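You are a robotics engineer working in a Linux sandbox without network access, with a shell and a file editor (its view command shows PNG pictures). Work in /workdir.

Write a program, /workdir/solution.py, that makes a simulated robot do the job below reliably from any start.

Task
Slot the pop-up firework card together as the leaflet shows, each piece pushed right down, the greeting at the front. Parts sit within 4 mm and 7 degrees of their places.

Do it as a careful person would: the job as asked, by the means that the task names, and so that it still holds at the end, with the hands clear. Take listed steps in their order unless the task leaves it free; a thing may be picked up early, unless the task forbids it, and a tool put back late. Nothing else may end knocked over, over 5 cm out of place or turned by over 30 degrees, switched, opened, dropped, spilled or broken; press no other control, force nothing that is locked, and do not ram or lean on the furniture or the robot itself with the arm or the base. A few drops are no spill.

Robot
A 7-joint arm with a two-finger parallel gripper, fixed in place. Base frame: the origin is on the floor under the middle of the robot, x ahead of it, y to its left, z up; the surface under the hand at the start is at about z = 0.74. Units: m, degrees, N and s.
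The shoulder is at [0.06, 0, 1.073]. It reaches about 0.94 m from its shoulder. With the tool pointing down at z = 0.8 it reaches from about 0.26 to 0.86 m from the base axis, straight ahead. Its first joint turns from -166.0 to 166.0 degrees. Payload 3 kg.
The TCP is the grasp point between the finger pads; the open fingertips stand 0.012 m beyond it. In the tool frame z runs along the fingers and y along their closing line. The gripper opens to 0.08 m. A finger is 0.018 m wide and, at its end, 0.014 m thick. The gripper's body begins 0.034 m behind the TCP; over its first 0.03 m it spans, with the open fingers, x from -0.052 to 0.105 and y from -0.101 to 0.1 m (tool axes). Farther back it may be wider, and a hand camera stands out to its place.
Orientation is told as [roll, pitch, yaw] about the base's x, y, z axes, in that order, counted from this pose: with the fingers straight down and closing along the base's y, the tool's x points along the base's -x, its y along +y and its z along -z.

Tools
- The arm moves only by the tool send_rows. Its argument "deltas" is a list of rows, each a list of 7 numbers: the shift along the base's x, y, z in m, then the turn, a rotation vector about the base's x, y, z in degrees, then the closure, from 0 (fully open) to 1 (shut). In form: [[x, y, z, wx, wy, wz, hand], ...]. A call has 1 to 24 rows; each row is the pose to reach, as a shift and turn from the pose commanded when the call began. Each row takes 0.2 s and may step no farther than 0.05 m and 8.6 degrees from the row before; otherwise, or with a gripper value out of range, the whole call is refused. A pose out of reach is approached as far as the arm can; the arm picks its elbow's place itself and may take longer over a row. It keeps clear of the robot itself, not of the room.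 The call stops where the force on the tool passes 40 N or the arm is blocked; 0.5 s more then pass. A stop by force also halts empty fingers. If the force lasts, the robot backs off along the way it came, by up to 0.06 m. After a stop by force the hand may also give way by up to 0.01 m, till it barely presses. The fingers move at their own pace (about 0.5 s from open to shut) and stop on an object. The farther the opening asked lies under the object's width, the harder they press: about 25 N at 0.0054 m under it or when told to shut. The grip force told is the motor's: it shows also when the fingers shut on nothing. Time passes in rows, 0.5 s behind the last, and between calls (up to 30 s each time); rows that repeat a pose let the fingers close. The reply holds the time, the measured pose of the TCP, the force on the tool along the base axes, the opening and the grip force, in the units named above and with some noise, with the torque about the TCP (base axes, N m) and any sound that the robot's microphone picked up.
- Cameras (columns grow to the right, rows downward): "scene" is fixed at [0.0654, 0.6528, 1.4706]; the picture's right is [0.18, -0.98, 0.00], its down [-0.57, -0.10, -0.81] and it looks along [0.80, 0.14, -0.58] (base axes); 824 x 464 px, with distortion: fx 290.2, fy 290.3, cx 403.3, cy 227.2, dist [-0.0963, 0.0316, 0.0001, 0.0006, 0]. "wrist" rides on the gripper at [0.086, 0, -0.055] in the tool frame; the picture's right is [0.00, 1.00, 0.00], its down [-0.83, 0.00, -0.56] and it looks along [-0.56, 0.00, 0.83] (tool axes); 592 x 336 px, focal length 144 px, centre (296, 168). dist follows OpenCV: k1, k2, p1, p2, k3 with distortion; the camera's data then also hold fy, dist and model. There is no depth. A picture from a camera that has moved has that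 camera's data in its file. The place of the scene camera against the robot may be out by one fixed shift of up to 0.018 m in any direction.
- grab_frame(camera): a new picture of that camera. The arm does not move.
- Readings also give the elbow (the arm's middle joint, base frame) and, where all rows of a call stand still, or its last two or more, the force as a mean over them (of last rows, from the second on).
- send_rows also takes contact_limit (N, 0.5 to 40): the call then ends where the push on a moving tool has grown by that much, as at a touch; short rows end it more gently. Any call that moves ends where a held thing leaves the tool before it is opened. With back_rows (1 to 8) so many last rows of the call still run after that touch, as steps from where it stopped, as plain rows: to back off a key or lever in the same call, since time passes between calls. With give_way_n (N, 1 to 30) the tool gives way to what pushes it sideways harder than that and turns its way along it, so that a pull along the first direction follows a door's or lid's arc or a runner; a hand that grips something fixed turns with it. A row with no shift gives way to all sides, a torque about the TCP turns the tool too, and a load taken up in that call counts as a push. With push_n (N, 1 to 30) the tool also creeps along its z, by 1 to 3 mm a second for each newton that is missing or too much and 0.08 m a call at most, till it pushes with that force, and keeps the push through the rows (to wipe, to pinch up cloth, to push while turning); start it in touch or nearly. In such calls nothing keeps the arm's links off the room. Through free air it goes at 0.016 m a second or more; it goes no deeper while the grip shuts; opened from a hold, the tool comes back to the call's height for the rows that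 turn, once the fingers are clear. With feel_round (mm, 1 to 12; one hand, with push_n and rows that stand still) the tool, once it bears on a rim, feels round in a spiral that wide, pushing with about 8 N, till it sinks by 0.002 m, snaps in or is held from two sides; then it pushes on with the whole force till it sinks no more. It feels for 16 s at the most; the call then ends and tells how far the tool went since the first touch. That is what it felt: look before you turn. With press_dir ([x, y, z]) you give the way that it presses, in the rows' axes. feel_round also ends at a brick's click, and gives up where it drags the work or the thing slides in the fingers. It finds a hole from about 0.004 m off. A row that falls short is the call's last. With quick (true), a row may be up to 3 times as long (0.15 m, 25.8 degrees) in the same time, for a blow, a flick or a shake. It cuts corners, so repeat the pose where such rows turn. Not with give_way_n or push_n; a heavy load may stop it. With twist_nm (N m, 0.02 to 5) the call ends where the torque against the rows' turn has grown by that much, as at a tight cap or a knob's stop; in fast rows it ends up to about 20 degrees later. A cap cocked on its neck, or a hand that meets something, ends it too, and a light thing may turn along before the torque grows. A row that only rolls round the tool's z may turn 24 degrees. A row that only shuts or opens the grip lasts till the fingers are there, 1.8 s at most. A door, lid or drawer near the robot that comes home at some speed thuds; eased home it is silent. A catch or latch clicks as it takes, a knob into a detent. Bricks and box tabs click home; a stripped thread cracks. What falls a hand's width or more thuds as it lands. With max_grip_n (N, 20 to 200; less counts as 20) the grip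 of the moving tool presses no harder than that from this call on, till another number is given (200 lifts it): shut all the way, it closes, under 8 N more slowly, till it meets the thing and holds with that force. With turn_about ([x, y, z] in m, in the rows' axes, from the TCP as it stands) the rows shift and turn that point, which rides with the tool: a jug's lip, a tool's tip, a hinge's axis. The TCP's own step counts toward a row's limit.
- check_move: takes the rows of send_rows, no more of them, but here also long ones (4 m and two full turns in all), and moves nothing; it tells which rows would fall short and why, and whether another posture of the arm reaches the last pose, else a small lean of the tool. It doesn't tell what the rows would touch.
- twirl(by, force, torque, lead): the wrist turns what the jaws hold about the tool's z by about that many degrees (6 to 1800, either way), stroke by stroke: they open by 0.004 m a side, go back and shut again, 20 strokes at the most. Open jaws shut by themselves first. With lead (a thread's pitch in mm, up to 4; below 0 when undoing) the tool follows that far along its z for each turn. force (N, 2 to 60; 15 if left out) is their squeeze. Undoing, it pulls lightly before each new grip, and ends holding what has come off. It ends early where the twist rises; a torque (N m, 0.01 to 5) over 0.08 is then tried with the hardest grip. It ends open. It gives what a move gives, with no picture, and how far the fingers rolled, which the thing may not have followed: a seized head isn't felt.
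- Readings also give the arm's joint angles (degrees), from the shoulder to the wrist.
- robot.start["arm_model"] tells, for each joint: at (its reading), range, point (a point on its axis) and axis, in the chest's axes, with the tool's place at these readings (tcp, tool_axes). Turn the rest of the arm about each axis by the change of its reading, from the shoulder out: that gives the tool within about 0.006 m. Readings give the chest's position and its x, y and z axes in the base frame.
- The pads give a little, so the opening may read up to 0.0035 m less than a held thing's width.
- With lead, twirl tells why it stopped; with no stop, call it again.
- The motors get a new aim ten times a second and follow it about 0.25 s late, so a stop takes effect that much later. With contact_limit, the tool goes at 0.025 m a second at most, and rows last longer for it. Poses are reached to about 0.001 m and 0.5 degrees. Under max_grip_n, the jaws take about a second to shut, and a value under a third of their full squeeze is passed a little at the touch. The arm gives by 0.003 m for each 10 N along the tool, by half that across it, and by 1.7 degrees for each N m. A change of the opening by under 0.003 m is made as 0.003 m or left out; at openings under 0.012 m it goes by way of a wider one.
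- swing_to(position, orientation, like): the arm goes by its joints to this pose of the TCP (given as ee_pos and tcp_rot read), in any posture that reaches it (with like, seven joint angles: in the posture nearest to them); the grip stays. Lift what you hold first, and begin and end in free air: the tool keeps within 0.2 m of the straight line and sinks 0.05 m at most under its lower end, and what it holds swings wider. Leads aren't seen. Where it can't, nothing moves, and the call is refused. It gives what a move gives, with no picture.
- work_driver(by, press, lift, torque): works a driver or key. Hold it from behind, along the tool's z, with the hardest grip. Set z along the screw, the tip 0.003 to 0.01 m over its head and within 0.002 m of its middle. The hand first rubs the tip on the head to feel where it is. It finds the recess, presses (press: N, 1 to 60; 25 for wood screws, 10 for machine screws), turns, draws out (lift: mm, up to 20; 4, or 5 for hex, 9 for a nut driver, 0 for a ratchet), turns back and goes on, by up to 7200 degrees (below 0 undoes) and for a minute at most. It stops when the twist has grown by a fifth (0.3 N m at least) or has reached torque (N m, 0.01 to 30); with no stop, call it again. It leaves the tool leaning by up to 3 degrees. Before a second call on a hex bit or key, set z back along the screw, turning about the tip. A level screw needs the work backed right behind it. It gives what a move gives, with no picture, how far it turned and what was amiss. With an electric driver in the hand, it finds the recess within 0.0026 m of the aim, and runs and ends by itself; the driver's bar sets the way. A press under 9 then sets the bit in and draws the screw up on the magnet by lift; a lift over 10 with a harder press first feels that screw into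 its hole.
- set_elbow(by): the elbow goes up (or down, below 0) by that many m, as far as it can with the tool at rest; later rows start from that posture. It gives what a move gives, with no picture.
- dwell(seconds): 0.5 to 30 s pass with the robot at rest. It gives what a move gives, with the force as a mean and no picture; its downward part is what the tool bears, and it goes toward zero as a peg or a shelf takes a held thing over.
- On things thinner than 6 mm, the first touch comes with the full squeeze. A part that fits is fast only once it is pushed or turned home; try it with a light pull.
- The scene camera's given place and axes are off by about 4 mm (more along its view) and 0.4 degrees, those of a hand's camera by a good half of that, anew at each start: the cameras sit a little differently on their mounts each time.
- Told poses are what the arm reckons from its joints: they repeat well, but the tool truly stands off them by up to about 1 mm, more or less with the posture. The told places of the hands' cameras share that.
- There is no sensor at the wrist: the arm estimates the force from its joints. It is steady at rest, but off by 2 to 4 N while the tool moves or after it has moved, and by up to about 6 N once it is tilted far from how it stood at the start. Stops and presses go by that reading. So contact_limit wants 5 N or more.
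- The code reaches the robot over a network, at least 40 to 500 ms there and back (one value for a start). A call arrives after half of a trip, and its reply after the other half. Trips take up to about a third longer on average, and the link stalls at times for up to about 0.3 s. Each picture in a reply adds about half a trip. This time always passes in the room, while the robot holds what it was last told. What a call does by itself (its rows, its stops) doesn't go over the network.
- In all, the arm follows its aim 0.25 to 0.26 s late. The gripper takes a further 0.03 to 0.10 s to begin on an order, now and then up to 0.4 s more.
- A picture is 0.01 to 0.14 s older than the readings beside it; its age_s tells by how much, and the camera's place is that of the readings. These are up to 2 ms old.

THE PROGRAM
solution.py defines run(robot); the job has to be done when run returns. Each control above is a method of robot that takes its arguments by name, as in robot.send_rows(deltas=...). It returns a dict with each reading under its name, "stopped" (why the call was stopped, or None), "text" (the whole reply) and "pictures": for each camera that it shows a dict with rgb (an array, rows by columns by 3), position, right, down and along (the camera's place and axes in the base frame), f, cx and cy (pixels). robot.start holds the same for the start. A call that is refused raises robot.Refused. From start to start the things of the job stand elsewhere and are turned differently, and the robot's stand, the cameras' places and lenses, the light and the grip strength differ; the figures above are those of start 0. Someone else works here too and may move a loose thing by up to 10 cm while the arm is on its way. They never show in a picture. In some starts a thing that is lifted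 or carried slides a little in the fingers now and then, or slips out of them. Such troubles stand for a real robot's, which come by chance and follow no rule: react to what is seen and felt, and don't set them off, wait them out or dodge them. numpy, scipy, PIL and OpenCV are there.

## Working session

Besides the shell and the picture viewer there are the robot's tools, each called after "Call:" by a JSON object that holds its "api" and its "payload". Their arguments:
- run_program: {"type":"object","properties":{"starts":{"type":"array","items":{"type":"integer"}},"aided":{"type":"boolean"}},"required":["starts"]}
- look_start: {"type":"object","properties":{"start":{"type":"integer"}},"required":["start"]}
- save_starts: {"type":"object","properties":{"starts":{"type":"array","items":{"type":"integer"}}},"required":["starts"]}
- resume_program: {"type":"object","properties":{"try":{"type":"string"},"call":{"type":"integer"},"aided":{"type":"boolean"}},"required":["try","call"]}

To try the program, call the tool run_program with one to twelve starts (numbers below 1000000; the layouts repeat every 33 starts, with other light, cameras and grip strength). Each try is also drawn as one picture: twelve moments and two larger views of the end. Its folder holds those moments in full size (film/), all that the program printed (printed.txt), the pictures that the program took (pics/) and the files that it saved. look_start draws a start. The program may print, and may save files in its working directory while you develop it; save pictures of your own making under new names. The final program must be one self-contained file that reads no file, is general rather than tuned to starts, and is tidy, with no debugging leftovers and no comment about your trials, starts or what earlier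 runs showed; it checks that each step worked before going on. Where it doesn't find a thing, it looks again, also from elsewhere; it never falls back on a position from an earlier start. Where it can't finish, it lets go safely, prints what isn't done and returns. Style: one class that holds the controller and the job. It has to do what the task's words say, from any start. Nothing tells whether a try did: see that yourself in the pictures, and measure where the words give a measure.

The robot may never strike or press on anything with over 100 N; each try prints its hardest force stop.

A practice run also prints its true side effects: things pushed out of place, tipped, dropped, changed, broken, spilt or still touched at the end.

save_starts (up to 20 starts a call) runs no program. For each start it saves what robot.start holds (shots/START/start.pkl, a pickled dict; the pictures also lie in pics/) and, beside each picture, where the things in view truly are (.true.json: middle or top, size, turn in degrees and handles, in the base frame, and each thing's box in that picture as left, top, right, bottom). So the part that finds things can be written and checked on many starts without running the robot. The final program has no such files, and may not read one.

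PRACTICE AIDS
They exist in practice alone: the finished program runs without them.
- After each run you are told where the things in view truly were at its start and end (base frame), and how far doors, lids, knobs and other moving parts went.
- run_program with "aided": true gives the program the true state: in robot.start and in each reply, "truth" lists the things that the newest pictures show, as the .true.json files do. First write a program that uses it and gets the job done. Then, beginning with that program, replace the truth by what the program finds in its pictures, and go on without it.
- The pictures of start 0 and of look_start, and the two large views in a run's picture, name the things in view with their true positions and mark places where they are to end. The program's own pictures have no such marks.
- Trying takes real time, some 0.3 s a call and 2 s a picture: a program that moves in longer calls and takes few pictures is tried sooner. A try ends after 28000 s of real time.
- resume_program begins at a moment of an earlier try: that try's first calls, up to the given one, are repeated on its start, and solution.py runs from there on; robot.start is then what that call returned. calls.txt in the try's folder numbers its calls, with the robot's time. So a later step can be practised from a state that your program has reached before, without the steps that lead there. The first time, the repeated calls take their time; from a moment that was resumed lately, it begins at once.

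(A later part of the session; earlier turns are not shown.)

View /workdir/runs/067_start104/film.png

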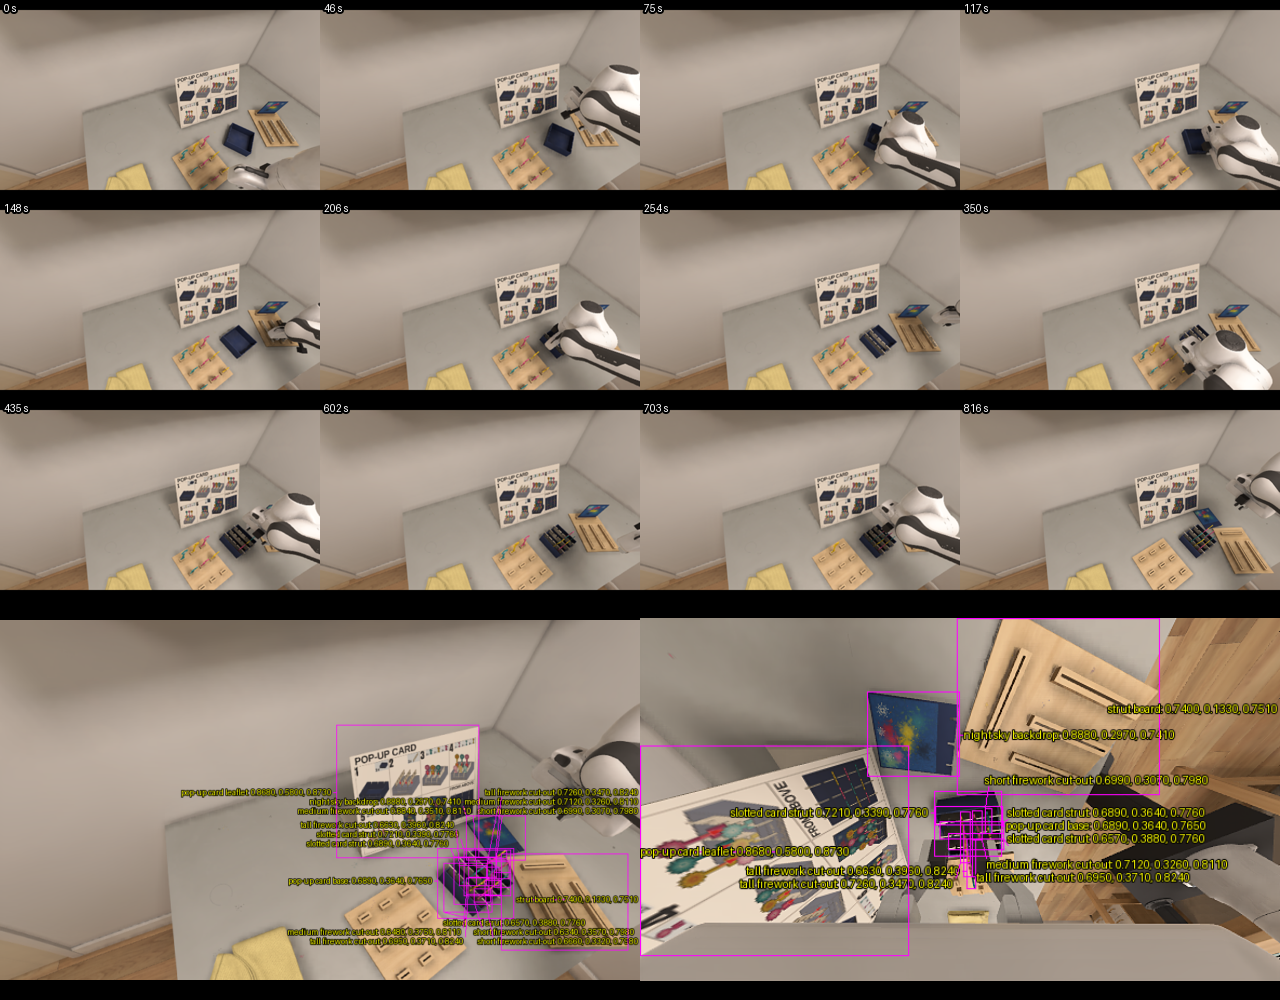

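```bash
cd /workdir && ls runs/067_start104; cat runs/067_start104/printed.txt | cut -c1-300; tail -90 runs/067_start104/calls.txt | cut -c1-220; ls runs/067_start104/pics | tail -30
```

```text
calls.txt
film
film.png
pics
printed.txt
solution.py
Not finished: the hand did not get to [0.827 0.311 0.937]: out of reach.
Not in the card: backdrop
While withdrawing: the hand did not get to [0.822 0.259 1.   ]: out of reach.
449 683.9 s grab_frame
450 685.3 s send_rows
451 686.3 s send_rows
452 687.4 s send_rows
453 688.4 s send_rows
454 689.4 s send_rows
455 690.4 s send_rows
456 691.4 s send_rows
457 694.6 s send_rows
458 695.6 s send_rows
459 696.7 s send_rows
460 697.7 s send_rows
461 698.7 s send_rows
462 699.7 s send_rows
463 700.8 s send_rows
464 701.8 s send_rows
465 703.0 s send_rows
466 704.6 s send_rows
467 706.4 s send_rows
468 708.0 s send_rows
469 709.2 s send_rows
470 711.6 s send_rows
471 712.8 s send_rows
472 713.1 s grab_frame
473 714.5 s send_rows
474 716.6 s send_rows
475 718.2 s send_rows
476 720.2 s send_rows
477 721.4 s send_rows
478 723.0 s send_rows
479 724.8 s send_rows
480 726.9 s send_rows
481 728.2 s send_rows
482 728.5 s grab_frame
483 729.8 s send_rows
484 730.8 s send_rows
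485 731.8 s send_rows
486 732.9 s send_rows
487 733.9 s send_rows
488 734.9 s send_rows
489 735.9 s send_rows
490 739.1 s send_rows
491 740.1 s send_rows
492 741.1 s send_rows
493 742.2 s send_rows
494 743.2 s send_rows
495 744.2 s send_rows
496 745.2 s send_rows
497 746.2 s send_rows
498 747.4 s send_rows
499 749.0 s send_rows
500 750.8 s send_rows
501 752.6 s send_rows
502 753.8 s send_rows
503 758.4 s send_rows
504 758.7 s grab_frame
505 762.0 s send_rows
506 762.3 s grab_frame
507 764.5 s send_rows
508 764.8 s grab_frame
509 767.1 s send_rows
510 769.3 s send_rows
511 770.5 s send_rows
512 770.8 s grab_frame
513 772.6 s send_rows
514 775.0 s send_rows
515 776.7 s send_rows
516 778.1 s send_rows
517 779.5 s send_rows
518 780.9 s send_rows
519 786.4 s send_rows
520 788.3 s send_rows
521 789.9 s send_rows
522 791.3 s send_rows
523 791.7 s grab_frame
524 793.6 s send_rows
525 795.0 s send_rows
526 798.5 s send_rows
527 799.5 s send_rows
528 799.9 s grab_frame
529 801.2 s send_rows
530 803.2 s send_rows
531 804.8 s send_rows
532 806.9 s send_rows
533 809.8 s send_rows
534 811.0 s send_rows
535 812.8 s send_rows
536 814.3 s send_rows
537 815.3 s send_rows
538 816.3 s send_rows
442_wrist.json
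442_wrist.png
444_wrist.json
444_wrist.png
446_wrist.json
446_wrist.png
450_wrist.json
450_wrist.png
461_wrist.json
461_wrist.png
487_wrist.json
487_wrist.png
497_wrist.json
497_wrist.png
521_wrist.json
521_wrist.png
531_wrist.json
531_wrist.png
554_wrist.json
554_wrist.png
556_wrist.json
556_wrist.png
558_wrist.json
558_wrist.png
562_wrist.json
562_wrist.png
574_wrist.json
574_wrist.png
579_wrist.json
579_wrist.png
```

```bash
cd /workdir && sed -n 480,960p core.py
```

```text
    width, height = size
    holds, signs = [(0, height - depth - 4, 1, 3)], []
    if height < 35:
        notches = [(x + side * 2.2, z) for x in (-39, -13, 13, 39)
                   for side, z in ((-1, 28), (-1, 16), (1, 16), (1, 28))]
        hooks = [(x + side * 2, z) for x in (61, -61) for side, z in ((1, 0), (1, 12), (-1, 12), (-1, 0))]
        corners = [(-68.5, 0), (-68.5, 28), *notches, (68.5, 28), (68.5, 0), *hooks]
        ends = [corners[0], (-9, height)]
        holds += [(x, 14, 2, 28) for x in (0, -26, 26, -52, 52)]
        teeth = np.reshape([x for x, z in corners if z == 28], (-1, 2))
        crest = np.vstack([make_contour([(a, -1.4), (a, 1.4), (b, 1.4), (b, -1.4)], 4) for a, b in teeth])
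        crest = crest[..., [0, 2, 1]] * [[1], [0.6]] + [height * MM * UP, np.zeros(3)]
        signs = [Record(contour=crest, material=partial(material, width=5), pivot=height * MM * UP, upright=True,
                        bands=(3.8, 3.8, 2), play=1, edge_on=0)]
        material = partial(material, width=31)
    elif width > 35:
        notches = [(x + side * 2.2, z) for x in (40, 0, -40) for side, z in ((1, 0), (1, 16), (-1, 16), (-1, 0))]
        corners = [(-width / 2, 0), (-width / 2, height), (width / 2, height), (width / 2, 0), *notches]
        ends = [corners[0], corners[2]]
    else:
        half = [(11, 0), (11, 24), (3.5, 24)] + [16.2 * heading(a)[:2] + [0, height - 17.5] for a in range(-78, 90, 24)]
        corners = [(-x, z) for x, z in half] + half[::-1]
        ends = [corners[0], (-8.75, height - 2.35)]
        stem = [(z, 7) for z in np.arange(height - 42, 34, -13)]
        waists = stem[:1] + [(height - 17.5, 35), (12, 22)] + stem[1:]
        holds += [(0, z, 0, across) for z, across in waists] + [(0, z, 1, 3) for z, _ in waists]
    contour = make_contour(corners)
    wide = width > 35
    signs.append(Record(contour=contour, material=material, pivot=(height / 2 if wide else height - 17.5) * MM * UP,
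                        upright=False, bands=(12 if height > 130 else 3.8, 3.8, 2), play=0.5 if wide else 1,
                        edge_on=0 if wide else 1))
    return Record(name=name, material=material, holder=holder, home=np.r_[home, 9] * MM, slot=np.array(slot) * MM,
                  width=width * MM, height=height * MM, depth=depth * MM, ends=np.insert(ends, 1, 0, axis=1) * MM,
                  corners=np.insert(corners, 1, 0, axis=1) * MM, contour=contour, signs=signs, holds=holds,
                  turn=turn, lean=lean, placed=False, lost=None)


class CardBuilder:
    """Moves the arm, keeps track of the things on the table and builds the card."""

    def __init__(self, robot):
        self.robot, self.state = robot, robot.start
        self.shoulder = np.array(robot.start["chest position"]) + [0.06, 0, 0]
        self.opening, self.mount, self.held, self.foot = WIDE, np.zeros(6), None, np.zeros(3)
        self.base = make_thing("base", navy, [box(0, 0, 133, 125, 0, 50)])
        self.board = make_thing("cut-out board", wood, [box(0, 0, 210, 220, 0, 9)] + [
            box(x, y, 34, 16, 9, 23) for x in (-66, 0, 66) for y in (-75, 0, 75)], (-75, 34))
        self.rack = make_thing("strut board", wood, [box(0, 0, 190, 250, 0, 9), box(0, 85, 133, 16, 9, 23)] + [
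            box(x, -40, 16, 148.5, 9, 23) for x in (-60, 0, 60)], (-85, 16))
        self.struts = [make_piece(f"{side} strut", cream, self.rack, home=(60 * i, -40), slot=(40 * i, 0.6, 22),
                                  size=(137, 28), depth=-1, turn=90)
                       for side, i in (("left", -1), ("middle", 0), ("right", 1))]
        self.cutouts = [make_piece(f"{size} {colour} cut-out", partial(tinted, colour=colour), self.board,
                                   home=(66 * (i - 1), 75 * (row - 1)), slot=(40 * (i - 1), 26 * row - 38.4, 26),
                                   size=(35, height), depth=5, lean=3 * (row > 0))
                        for row, (size, height, colours) in enumerate(LEAFLET) for i, colour in enumerate(colours)]
        self.backdrop = make_piece("backdrop", night, self.rack, home=(0, 85), slot=(0, 39.6, 26),
                                   size=(121, 138), depth=8)
        self.pieces = self.struts + self.cutouts + [self.backdrop]
        self.things, self.hull = (self.base, self.board, self.rack), None

    # The arm

    @property
    def tcp(self):
        return np.array(self.state["ee_pos"], float)

    @property
    def angles(self):
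        return np.array(self.state["tcp_rot"], float)

    def azimuth(self, point):
        return np.degrees(np.arctan2(point[1] - self.shoulder[1], point[0] - self.shoulder[0]))

    def radius(self, point):
        return np.hypot(point[0] - self.shoulder[0], point[1] - self.shoulder[1])

    def wrist_turn(self, point, yaw):
        """The hand's yaw against the arm's plane, counted through the middle of the wrist's range."""
        return 45 + wrap(yaw - self.azimuth(point) - 45)

    def can_turn(self, point, yaw):
        return -95 < self.wrist_turn(point, yaw) < 185

    def stretch(self, point, angles):
        """How far the wrist is from the shoulder in this pose, as a share of the straight arm's length."""
        along = turned(angles).apply(-UP)
        wrist = flange = point - 0.207 * along - self.shoulder
        for _ in range(8):
            span = np.linalg.norm(wrist)
            slope = np.arcsin(wrist[2] / span) - np.arccos(min((span ** 2 + 0.0476) / (0.7856 * span), 1)) - 0.21
            forearm = np.cos(slope) * unit(wrist * [1, 1, 0]) + np.sin(slope) * UP
            wrist = flange - 0.088 * unit(forearm - (forearm @ along) * along)
        return np.linalg.norm(wrist) / 0.72

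    def send(self, rows, **limits):
        rows = [[float(value) for value in (*row, 1 - self.opening / WIDE)] for row in rows]
        self.state = self.robot.send_rows(deltas=rows, **limits)
        if self.held and self.state["finger_gap"] < 1.2 * MM:
            piece, self.held = self.held, None
            piece.lost = self.tcp
            raise LookupError(f"the {piece.name} slipped out of the fingers")
        return not self.state["stopped"]

    def path_to(self, goal, angles, step, turn):
        """The places and rotations, step by step, of the straight way to a pose from the measured one."""
        goal, angles, start, first = np.array(goal, float), np.array(angles, float), self.tcp, self.angles
        angles[2] = self.azimuth(goal) + self.wrist_turn(goal, angles[2])
        first[2] = self.azimuth(start) + self.wrist_turn(start, first[2])
        count = int(max(np.linalg.norm(goal - start) / step, np.abs(angles - first).sum() / turn)) + 1
        shares = np.linspace(0, 1, count + 1)
        return [(start + t * (goal - start), turned(first + t * (angles - first))) for t in shares]

    def calls_to(self, goal, angles, step, turn):
        """The rows of that way, call by call."""
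        path = self.path_to(goal, angles, step, turn)
        return [[(*(p - path[i][0]), *(r * path[i][1].inv()).as_rotvec(degrees=True)) for p, r in path[i + 1:i + 23]]
                for i in range(0, len(path) - 1, 22)]

    def reaches(self, goal, angles):
        """Whether the arm can travel to a pose without being stretched straight."""
        rows = [(*row[:2], CLEAR - self.tcp[2], *row[3:], 0.5) for row in self.calls_to(goal, angles, 0.1, 25)[0]]
        rows = np.array(rows + [(*(goal - self.tcp), *rows[-1][3:])])
        for last, turn in zip(rows[:, 3:6], rows[1:, 3:6]):
            if last @ turn < 0:
                turn *= 1 - 360 / np.linalg.norm(turn)
        return (self.stretch(goal, angles) < STRETCH
                and "would fall short" not in self.robot.check_move(deltas=rows.tolist())["text"])

    def move(self, goal, angles, step=0.035, turn=7.0, **limits):
        done = all(self.send(rows, **limits) for rows in self.calls_to(goal, angles, step, turn))
        return done and np.linalg.norm(self.tcp - goal) < 5 * MM

    def go(self, goal, angles, **pace):
        if not self.move(goal, angles, **pace):
            why = self.state["stopped"] or "out of reach"
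            raise RuntimeError(f"the hand did not get to {np.round(goal, 3)}: {why}")

    def nudge(self, shift, rows=1, **limits):
        return self.send([(*(np.asarray(shift) * (i + 1) / rows), 0, 0, 0) for i in range(rows)], **limits)

    def fingers(self, opening):
        self.opening = opening
        self.send([np.zeros(6)] * 3)
        return self.state["finger_gap"]

    def pinch(self, width):
        """Shuts the fingers in steps on a thing that stands firm, so that they don't strike it."""
        for opening in (width + 7 * MM, width + 3.5 * MM, width + 0.3 * MM):
            self.fingers(opening)
        return self.fingers(0) > width / 2

    def rise(self, height):
        if height > self.tcp[2] + 2 * MM:
            self.go([*self.tcp[:2], height], self.angles)

    def travel(self, goal, angles, height=CLEAR):
        """Goes up, across at a height that clears everything on the table, and down."""
        if np.linalg.norm(self.tcp[:2] - goal[:2]) > 8 * MM or abs(wrap(self.angles[2] - angles[2])) > 5:
            self.rise(height)
            _, _, upper_arm, _, forearm, _, _ = self.state["joint angles"]
            if self.held is None and (abs(upper_arm) > 20 or abs(forearm) > 45):
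                self.untwist()
            self.go([*goal[:2], max(height, goal[2])], angles)
        if abs(self.tcp[2] - goal[2]) > 2 * MM or np.linalg.norm(self.tcp[:2] - goal[:2]) > 1 * MM:
            self.go(goal, angles)

    def untwist(self):
        """Swings the arm, high above the table, into its plain posture with the elbow up."""
        self.move([*self.tcp[:2], 1.08], self.angles)
        yaw = float(np.clip(self.azimuth(self.tcp), -50, 50))
        self.state = self.robot.swing_to(position=(self.shoulder + 0.56 * heading(yaw)).tolist(),
                                         orientation=[0, 0, yaw], like=[yaw, 0, 0, 115, 0, 65, 0])

    def back_off(self):
        """Draws the hand back along its fingers, raises it and turns it upright."""
        self.move(self.tcp + turned(self.angles).apply(0.04 * UP), self.angles, step=0.01)
        self.move([*self.tcp[:2], max(CLEAR, self.tcp[2])], self.angles)
        if not self.move(self.tcp, [0, 0, self.angles[2]]):
            self.untwist()

    # Looking

    def look(self):
        return make_view(self.robot.grab_frame(camera="wrist")["pictures"]["wrist"], self.state["finger_gap"])

    def look_at(self, point, yaw, back, height):
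        """A view from behind a point along this yaw, with the hand turned as near to it as the wrist allows."""
        eye = np.r_[point[:2], height] - (back + 0.086) * heading(yaw)
        yaw = self.azimuth(eye) + np.clip(self.wrist_turn(eye, yaw), -90, 180)
        goal = eye + 0.086 * heading(yaw)
        goal -= max(self.radius(goal) - REACH + 0.03, 0) * heading(self.azimuth(goal))
        self.travel(goal, (0, 0, yaw), min(CLEAR, max(height, self.tcp[2])) if self.held is None else CLEAR)
        return self.look()

    def locate(self, thing, views, centre, radius):
        """Searches the views for a thing; a known one keeps the nearest of the yaws in which it looks alike."""
        fits = []
        for guess in search(thing, views, self.mount, centre, radius):
            guess = fit(thing, guess, views, self.mount, rough=(14, 10, 6), fine=())[0]
            fits += [fit(thing, guess + [0, 0, turn], views, self.mount, rough=(8, 4), calibrate=not self.mount.any())
                     for turn in range(0, 360 if thing is self.rack else 180, 90)]
        pose, _, share = max(fits, key=lambda result: result[2], default=(None, None, 0))
        if share < (0.7 if thing is self.base else 0.55):
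            return False
        if thing.pose is not None and thing is not self.rack:
            pose[2] = thing.pose[2] + wrap(pose[2] - thing.pose[2], 180)
        thing.pose = pose
        return True

    def track(self, thing, view, steady=2 * MM):
        """Updates a thing's pose from a near view, and tells whether it still stood where it was thought to."""
        pose, _, share = fit(thing, thing.pose, [view], self.mount)
        if share < 0.9:
            other, _, more = fit(thing, thing.pose, [view], self.mount, rough=(12, 8, 4))
            pose, share = (other, more) if more > share + 0.08 else (pose, share)
        shift = np.abs(outline(thing, pose) - outline(thing, thing.pose)).max()
        if share > (0.35 if thing is self.base else 0.55) and shift < 12 * MM:
            thing.pose = pose
            return shift < steady
        self.rise(CLEAR + (self.held.height if self.held else 0) * 0.7)
        self.find_again(thing)
        return False

    def find_again(self, thing):
        views = [self.look()]
        for turn in (0, 70, -50, None):
            if self.locate(thing, views, thing.pose, 0.2):
                return
            if turn is not None:
                views.append(self.look_at(thing.pose, self.azimuth(thing.pose) + turn, 0.1, 1.03))
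        raise RuntimeError(f"the {thing.name} is no longer to be seen")

    def survey(self):
        """Finds the base, calibrates the camera on it, and then finds the boards."""
        first, views = self.azimuth(self.tcp), []
        for azimuth in (first, first / 2 + 10, 20, 45, -10, 70, 30):
            views = views[-1:] + [self.look_at(self.shoulder + 0.47 * heading(azimuth), azimuth, 0, 1.05)]
            if len(views) > 1 and self.locate(self.base, views, self.shoulder + 0.35 * heading(azimuth), 0.55):
                views = self.calibrate()
                if views:
                    break
        else:
            raise RuntimeError("the base is nowhere to be seen")
        for thing in (self.board, self.rack):
            for turn in (60, -60, 0, None):
                if self.locate(thing, views, self.base.pose, 0.5):
                    break
                if turn is None:
                    raise RuntimeError(f"the {thing.name} is nowhere to be seen")
                views = views[-2:] + [self.look_at(self.base.pose, self.azimuth(self.base.pose) + turn, 0.03, 1.03)]

    def calibrate(self):
        """Turns the hand above the base at two heights and solves for how the camera sits on its mount."""
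        pose, mount, views = self.base.pose, self.mount, []
        for height, turns in ((0.98, (-90, 0, 90, 180)), (0.88, (180, 90, 0, -90))):
            views += [self.look_at(self.base.pose, self.azimuth(pose) + turn, 0, height) for turn in turns]
            pose, mount, share = fit(self.base, pose, views, mount, fine=(6, 4, 2.5, 1.5, 1.5), calibrate=True)
            if share < 0.85:
                return []
        self.base.pose, self.mount = pose, mount
        return views[:4]

    def greeting(self, side):
        """How much print brightens the middle of the base's front (-1) or back (1) wall against its ends."""
        for _ in range(3):
            view = self.look_at(self.base.pose, self.base.pose[2] - 90 * side, 0.09, 0.92)
            if self.track(self.base, view):
                break
        x, z = np.meshgrid(np.linspace(-0.055, 0.055, 110), np.linspace(0.022, 0.03, 9))
        wall = to_world(self.base.pose, np.dstack([x, np.full(x.shape, 0.0625 * side), z]))
        red = sample(view.rgb, project(view, self.mount, wall))[..., 0] + 0.02
        return red[np.abs(x) < 0.028].mean() / red[np.abs(x) > 0.036].mean()

    def read_colours(self):
        """Finds which end of the cut-out board is its front, and which colour stands in which pocket."""
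        views = []
        for turn in (-20, 25, 0):
            views.append(self.look_at(self.board.pose, self.azimuth(self.board.pose) + turn, 0.17, 0.97))
            if not self.track(self.board, views[-1], 8 * MM):
                views = []
            readings = []
            for half in (0, 180):
                pose, homes, scores = self.board.pose + [0, 0, half], [], []
                for row in (self.cutouts[i:i + 3] for i in (0, 3, 6)):
                    pockets = [np.r_[x * MM, row[0].home[1:]] for x in (-66, 0, 66)]
                    match = [[find_top(views, self.mount, pose, pocket, piece, 4.5)[0] for pocket in pockets]
                             for piece in row]
                    order = max(itertools.permutations(range(3)), key=lambda o: sum(m[k] for m, k in zip(match, o)))
                    homes += [pockets[k] for k in order]
                    scores += [m[k] for m, k in zip(match, order)]
                readings.append((min(scores), pose, homes))
            score, pose, homes = max(readings, key=lambda reading: reading[0])
            if score > 0.25:
                self.board.pose = pose
                for piece, home in zip(self.cutouts, homes):
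                    piece.home = home
                return
        raise RuntimeError("the nine cut-outs are not all to be seen on their board")

    # Making room

    def grip_point(self, piece, pose, place):
        return to_world(pose, place + (piece.height - piece.depth) * UP)

    def where(self, piece):
        return (self.base.pose, piece.slot) if piece.placed else (piece.holder.pose, piece.home)

    def tops(self, pieces):
        """Points along the top edges of these pieces, where they now stand."""
        points = [np.zeros((0, 3))]
        for piece in pieces:
            pose, place = self.where(piece)
            edge = np.linspace(-0.5, 0.5, 7)[:, None] * piece.width * heading(piece.turn)
            points.append(to_world(pose, place + piece.height * UP + edge))
        return np.vstack(points)

    def on_table(self, point):
        """How far a point lies inside the area that the things covered at first."""
        return -np.max(self.hull[:, :2] @ point[:2] + self.hull[:, 2])

    def handle(self, holder):
        return np.array([0, holder.handle[0], 25]) * MM

    def holder_spot(self, pieces, base):
        """The nearest pose of their board that brings these pieces within reach and leaves the base room."""
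        holder = pieces[0].holder
        now = holder.pose
        beyond = max(self.radius(to_world(now, piece.home)) for piece in pieces) - REACH
        if beyond <= 0:
            return now
        card = np.vstack([self.tops([piece for piece in self.cutouts if piece.placed]),
                          outline(self.base, self.base.pose) + 50 * MM * UP])
        outward = self.azimuth(to_world(now, pieces[-1].home))
        options = []
        for way, turn, extra in itertools.product(range(-60, 61, 10), (0, -10, 10), (4 * MM, 10 * MM, 20 * MM)):
            shift = -(beyond / np.cos(np.radians(way)) + extra) * heading(outward + way)
            pose = now + [*shift[:2], turn]
            if max(self.radius(to_world(pose, piece.home)) for piece in pieces) < REACH:
                room = self.on_table(pose) - 15 * MM
                if base is not None:
                    room = min([room, hand_room(to_world(pose, self.handle(holder)), pose[2] + 90, card)] + [
                        distance(now + t * (pose - now), holder.boxes[0], outline(self.base, base)) for t in (0.5, 1)])
                options.append((min(room, 20 * MM) - 0.2 * np.linalg.norm(shift) - abs(turn) * 0.3 * MM, room, pose))
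        _, room, pose = max(options, key=lambda option: option[0], default=(0, -1, now))
        if room < 2 * MM and base is not None:
            raise RuntimeError(f"there is no room to bring the {pieces[0].name} within reach")
        return pose

    def base_spot(self, yaw):
        """The pose near the base's own that leaves the hand and the boards the most room."""
        now, later = self.base.pose, self.holder_spot([self.backdrop], None)
        first = self.tops(self.cutouts + [self.backdrop])
        options = []
        for x, y in itertools.product(np.arange(-45, 46, 5) * MM, np.arange(-45, 11, 5) * MM):
            pose = np.r_[(now + x * heading(yaw) + y * heading(yaw + 90))[:2], yaw]
            middle = to_world(pose, [0, 0, 0])
            rooms = [distance(thing.pose, thing.boxes[0], middle) - 85 * MM for thing in (self.board, self.rack)]
            rooms += [distance(later, self.rack.boxes[0], outline(self.base, pose)), REACH - 0.03 - self.radius(pose),
                      self.on_table(pose) - min(self.on_table(now) - 20 * MM, 45 * MM), 68 * MM - np.hypot(x, y)]
            rooms += [hand_room(self.grip_point(piece, pose, piece.slot), yaw + piece.turn, first)
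                      for piece in self.struts[::2] + self.cutouts[:3:2]]
            options.append((min(min(rooms), 25 * MM) - 0.15 * np.hypot(x, y), pose))
        return max(options, key=lambda option: option[0])[1]

    def slide(self, thing, spot, turn, width, goal, lift):
        """Pinches a thing at a spot of its own frame and takes it along the table to a new pose."""
        opening = width + 17 * MM
        self.fingers(opening)
        for _ in range(4):
            start = thing.pose
            self.travel(to_world(start, spot + 0.11 * UP), (0, 0, start[2] + turn))
            if self.track(thing, self.look()):
                break
            if np.abs(outline(thing, thing.pose) - outline(thing, start)).max() > 10 * MM:
                return
        start = thing.pose
        self.go(to_world(start, spot + 0.035 * UP), (0, 0, start[2] + turn))
        down = self.move(to_world(start, spot), (0, 0, start[2] + turn), step=5 * MM, contact_limit=8)
        if down and self.pinch(width):
            change = np.r_[goal[:2] - start[:2], wrap(goal[2] - start[2])]
            count = int(max(np.linalg.norm(change[:2]) / (6 * MM), abs(change[2]) / 4)) + 1
            path = [(start + change * i / count, lift) for i in range(count + 1)] + [(start + change, 0)]
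            origin, yaw = to_world(start, spot), start[2]
            for i in range(0, len(path), 20):
                part = [(to_world(pose, spot + height * UP), pose[2]) for pose, height in path[i:i + 20]]
                if not self.send([(*(point - origin), 0, 0, angle - yaw) for point, angle in part], contact_limit=15):
                    break
                origin, yaw = part[-1]
            yaw = start[2] + wrap(self.angles[2] - turn - start[2])
            thing.pose = np.r_[(self.tcp - to_world([0, 0, yaw], spot))[:2], yaw]
        self.fingers(opening)
        self.go(self.tcp + 0.03 * UP, self.angles, step=0.01)
        self.rise(TABLE + spot[2] + 0.11)
        self.track(thing, self.look())

    def face_front(self):
        """Turns the base, stroke by stroke, until its greeting faces the way the cut-outs do."""
        front, back = self.greeting(-1), self.greeting(1)
        if back > front:
            self.base.pose[2] += 180
        goal = self.base_spot(self.board.pose[2])
        behind = self.base.pose[:2] @ heading(goal[2] + 90)[:2] + 0.165
        for _ in range(8):
            now = self.base.pose
            left = wrap(goal[2] - now[2])
            if abs(left) < 8 and np.linalg.norm(goal[:2] - now[:2]) < 8 * MM:
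                break
            fence = [to_world([0, 0, goal[2]], [x, behind, 0.15]) for x in np.arange(-1, 1, 0.02)]
            tops = np.vstack([self.tops(self.cutouts + [self.backdrop]), fence])
            strokes = []
            for wall, side, share in itertools.product(range(0, 360, 90), (90, -90), (1, 0.8, 0.6, 0.45, 0.3, 0)):
                out, aside = (61, 20) if wall % 180 else (65, 0)
                spot = (out * heading(wall) + aside * heading(wall + 90) + 44 * UP) * MM
                end = np.r_[goal[:2], now[2] + share * left]
                path = [now + t * (end - now) for t in np.linspace(0, 1, 9)]
                wrist = [self.wrist_turn(to_world(pose, spot), pose[2] + wall + side) for pose in path]
                if -95 < min(wrist) and max(wrist) < 185 and np.abs(np.diff(wrist)).max() < 90:
                    room = min(min(hand_room(to_world(pose, spot), pose[2] + wall + side, tops),
                                   REACH + 0.01 - self.radius(to_world(pose, spot))) for pose in path)
                    gain = share * abs(left) + 1000 * np.linalg.norm(goal[:2] - now[:2])
                    if room > 3 * MM and gain > 6:
                        strokes.append((min(room, 15 * MM) / MM * 8 + gain + room / MM * 0.1, spot, wall + side, end))
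            if not strokes:
                break
            _, spot, turn, end = max(strokes, key=lambda stroke: stroke[0])
            self.slide(self.base, spot, turn, 3 * MM, end, 2 * MM)
        if abs(wrap(goal[2] - self.base.pose[2])) > 25 or self.greeting(-1) < 1.2:
            raise RuntimeError("the greeting could not be brought to the front")

    def shift(self, holder, plan):
        """Draws a board along the table until it stands where the plan wants it."""
        for _ in range(3):
            goal = plan()
            if np.abs(outline(holder, goal) - outline(holder, holder.pose)).max() < 4 * MM:
                return
            self.slide(holder, self.handle(holder), 90, holder.handle[1] * MM, goal, 0)

    # Building

    def take(self, piece):
        """Picks a piece from its holder, and gives the place of its foot in the hand's frame."""
        holder, opening = piece.holder, 20 * MM
        row = [p for p in self.pieces if p.height == piece.height and not p.placed]
        for _ in range(6):
            self.shift(holder, lambda: self.holder_spot(row, self.base.pose))
            self.fingers(opening)
            point = self.grip_point(piece, holder.pose, piece.home)
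            self.travel(np.r_[point[:2], max(point[2] + 0.045, 0.89)], (0, 0, holder.pose[2] + piece.turn))
            if not self.track(holder, self.look()):
                continue
            angles = np.array([0, 0, holder.pose[2] + piece.turn])
            point = self.grip_point(piece, holder.pose, piece.home) + MM * heading(angles[2]) * (holder is self.board)
            self.go(point + 0.028 * UP, angles)
            if self.move(point, angles, step=5 * MM, contact_limit=8):
                if 1.5 * MM < self.fingers(0) < 5 * MM:
                    foot = turned(self.angles).inv().apply(to_world(holder.pose, piece.home) - self.tcp)
                    self.held, foot[1] = piece, 0
                    self.nudge(0.032 * UP, 6)
                    return foot
            self.fingers(opening)
            self.go(self.tcp + 0.045 * UP, self.angles, step=0.01)
        piece.lost = self.tcp
        raise LookupError(f"the {piece.name} is not in its pocket")

    def carry(self, goal, angles):
        """Takes the held piece straight to a pose, no higher than it must, and slowly where it goes face first."""
        load, blocks = np.vstack([hand_points(3), self.foot + self.held.contour[:, 0]]), self.blocks()
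        path = self.path_to(goal, angles, 8 * MM, 5)
        level = 14 * MM + max(place[2] + sunk(place + turn.apply(load), blocks, 6 * MM) for place, turn in path)
        way = goal - self.tcp
        step = 0.025 / (1 + 1.5 * abs(way @ heading(angles[2] + 90)) / max(np.linalg.norm(way), MM))
        self.rise(level)
        self.go([*goal[:2], max(level, goal[2])], angles, step=step, turn=5)
        if level > goal[2] + 2 * MM:
            self.go(goal, angles)

    def bring(self, piece):
        """Carries the held piece low over its board, a cut-out in front of its row, to the edge next to the base."""
        holder = piece.holder
        here = to_local(holder.pose, self.tcp)
```

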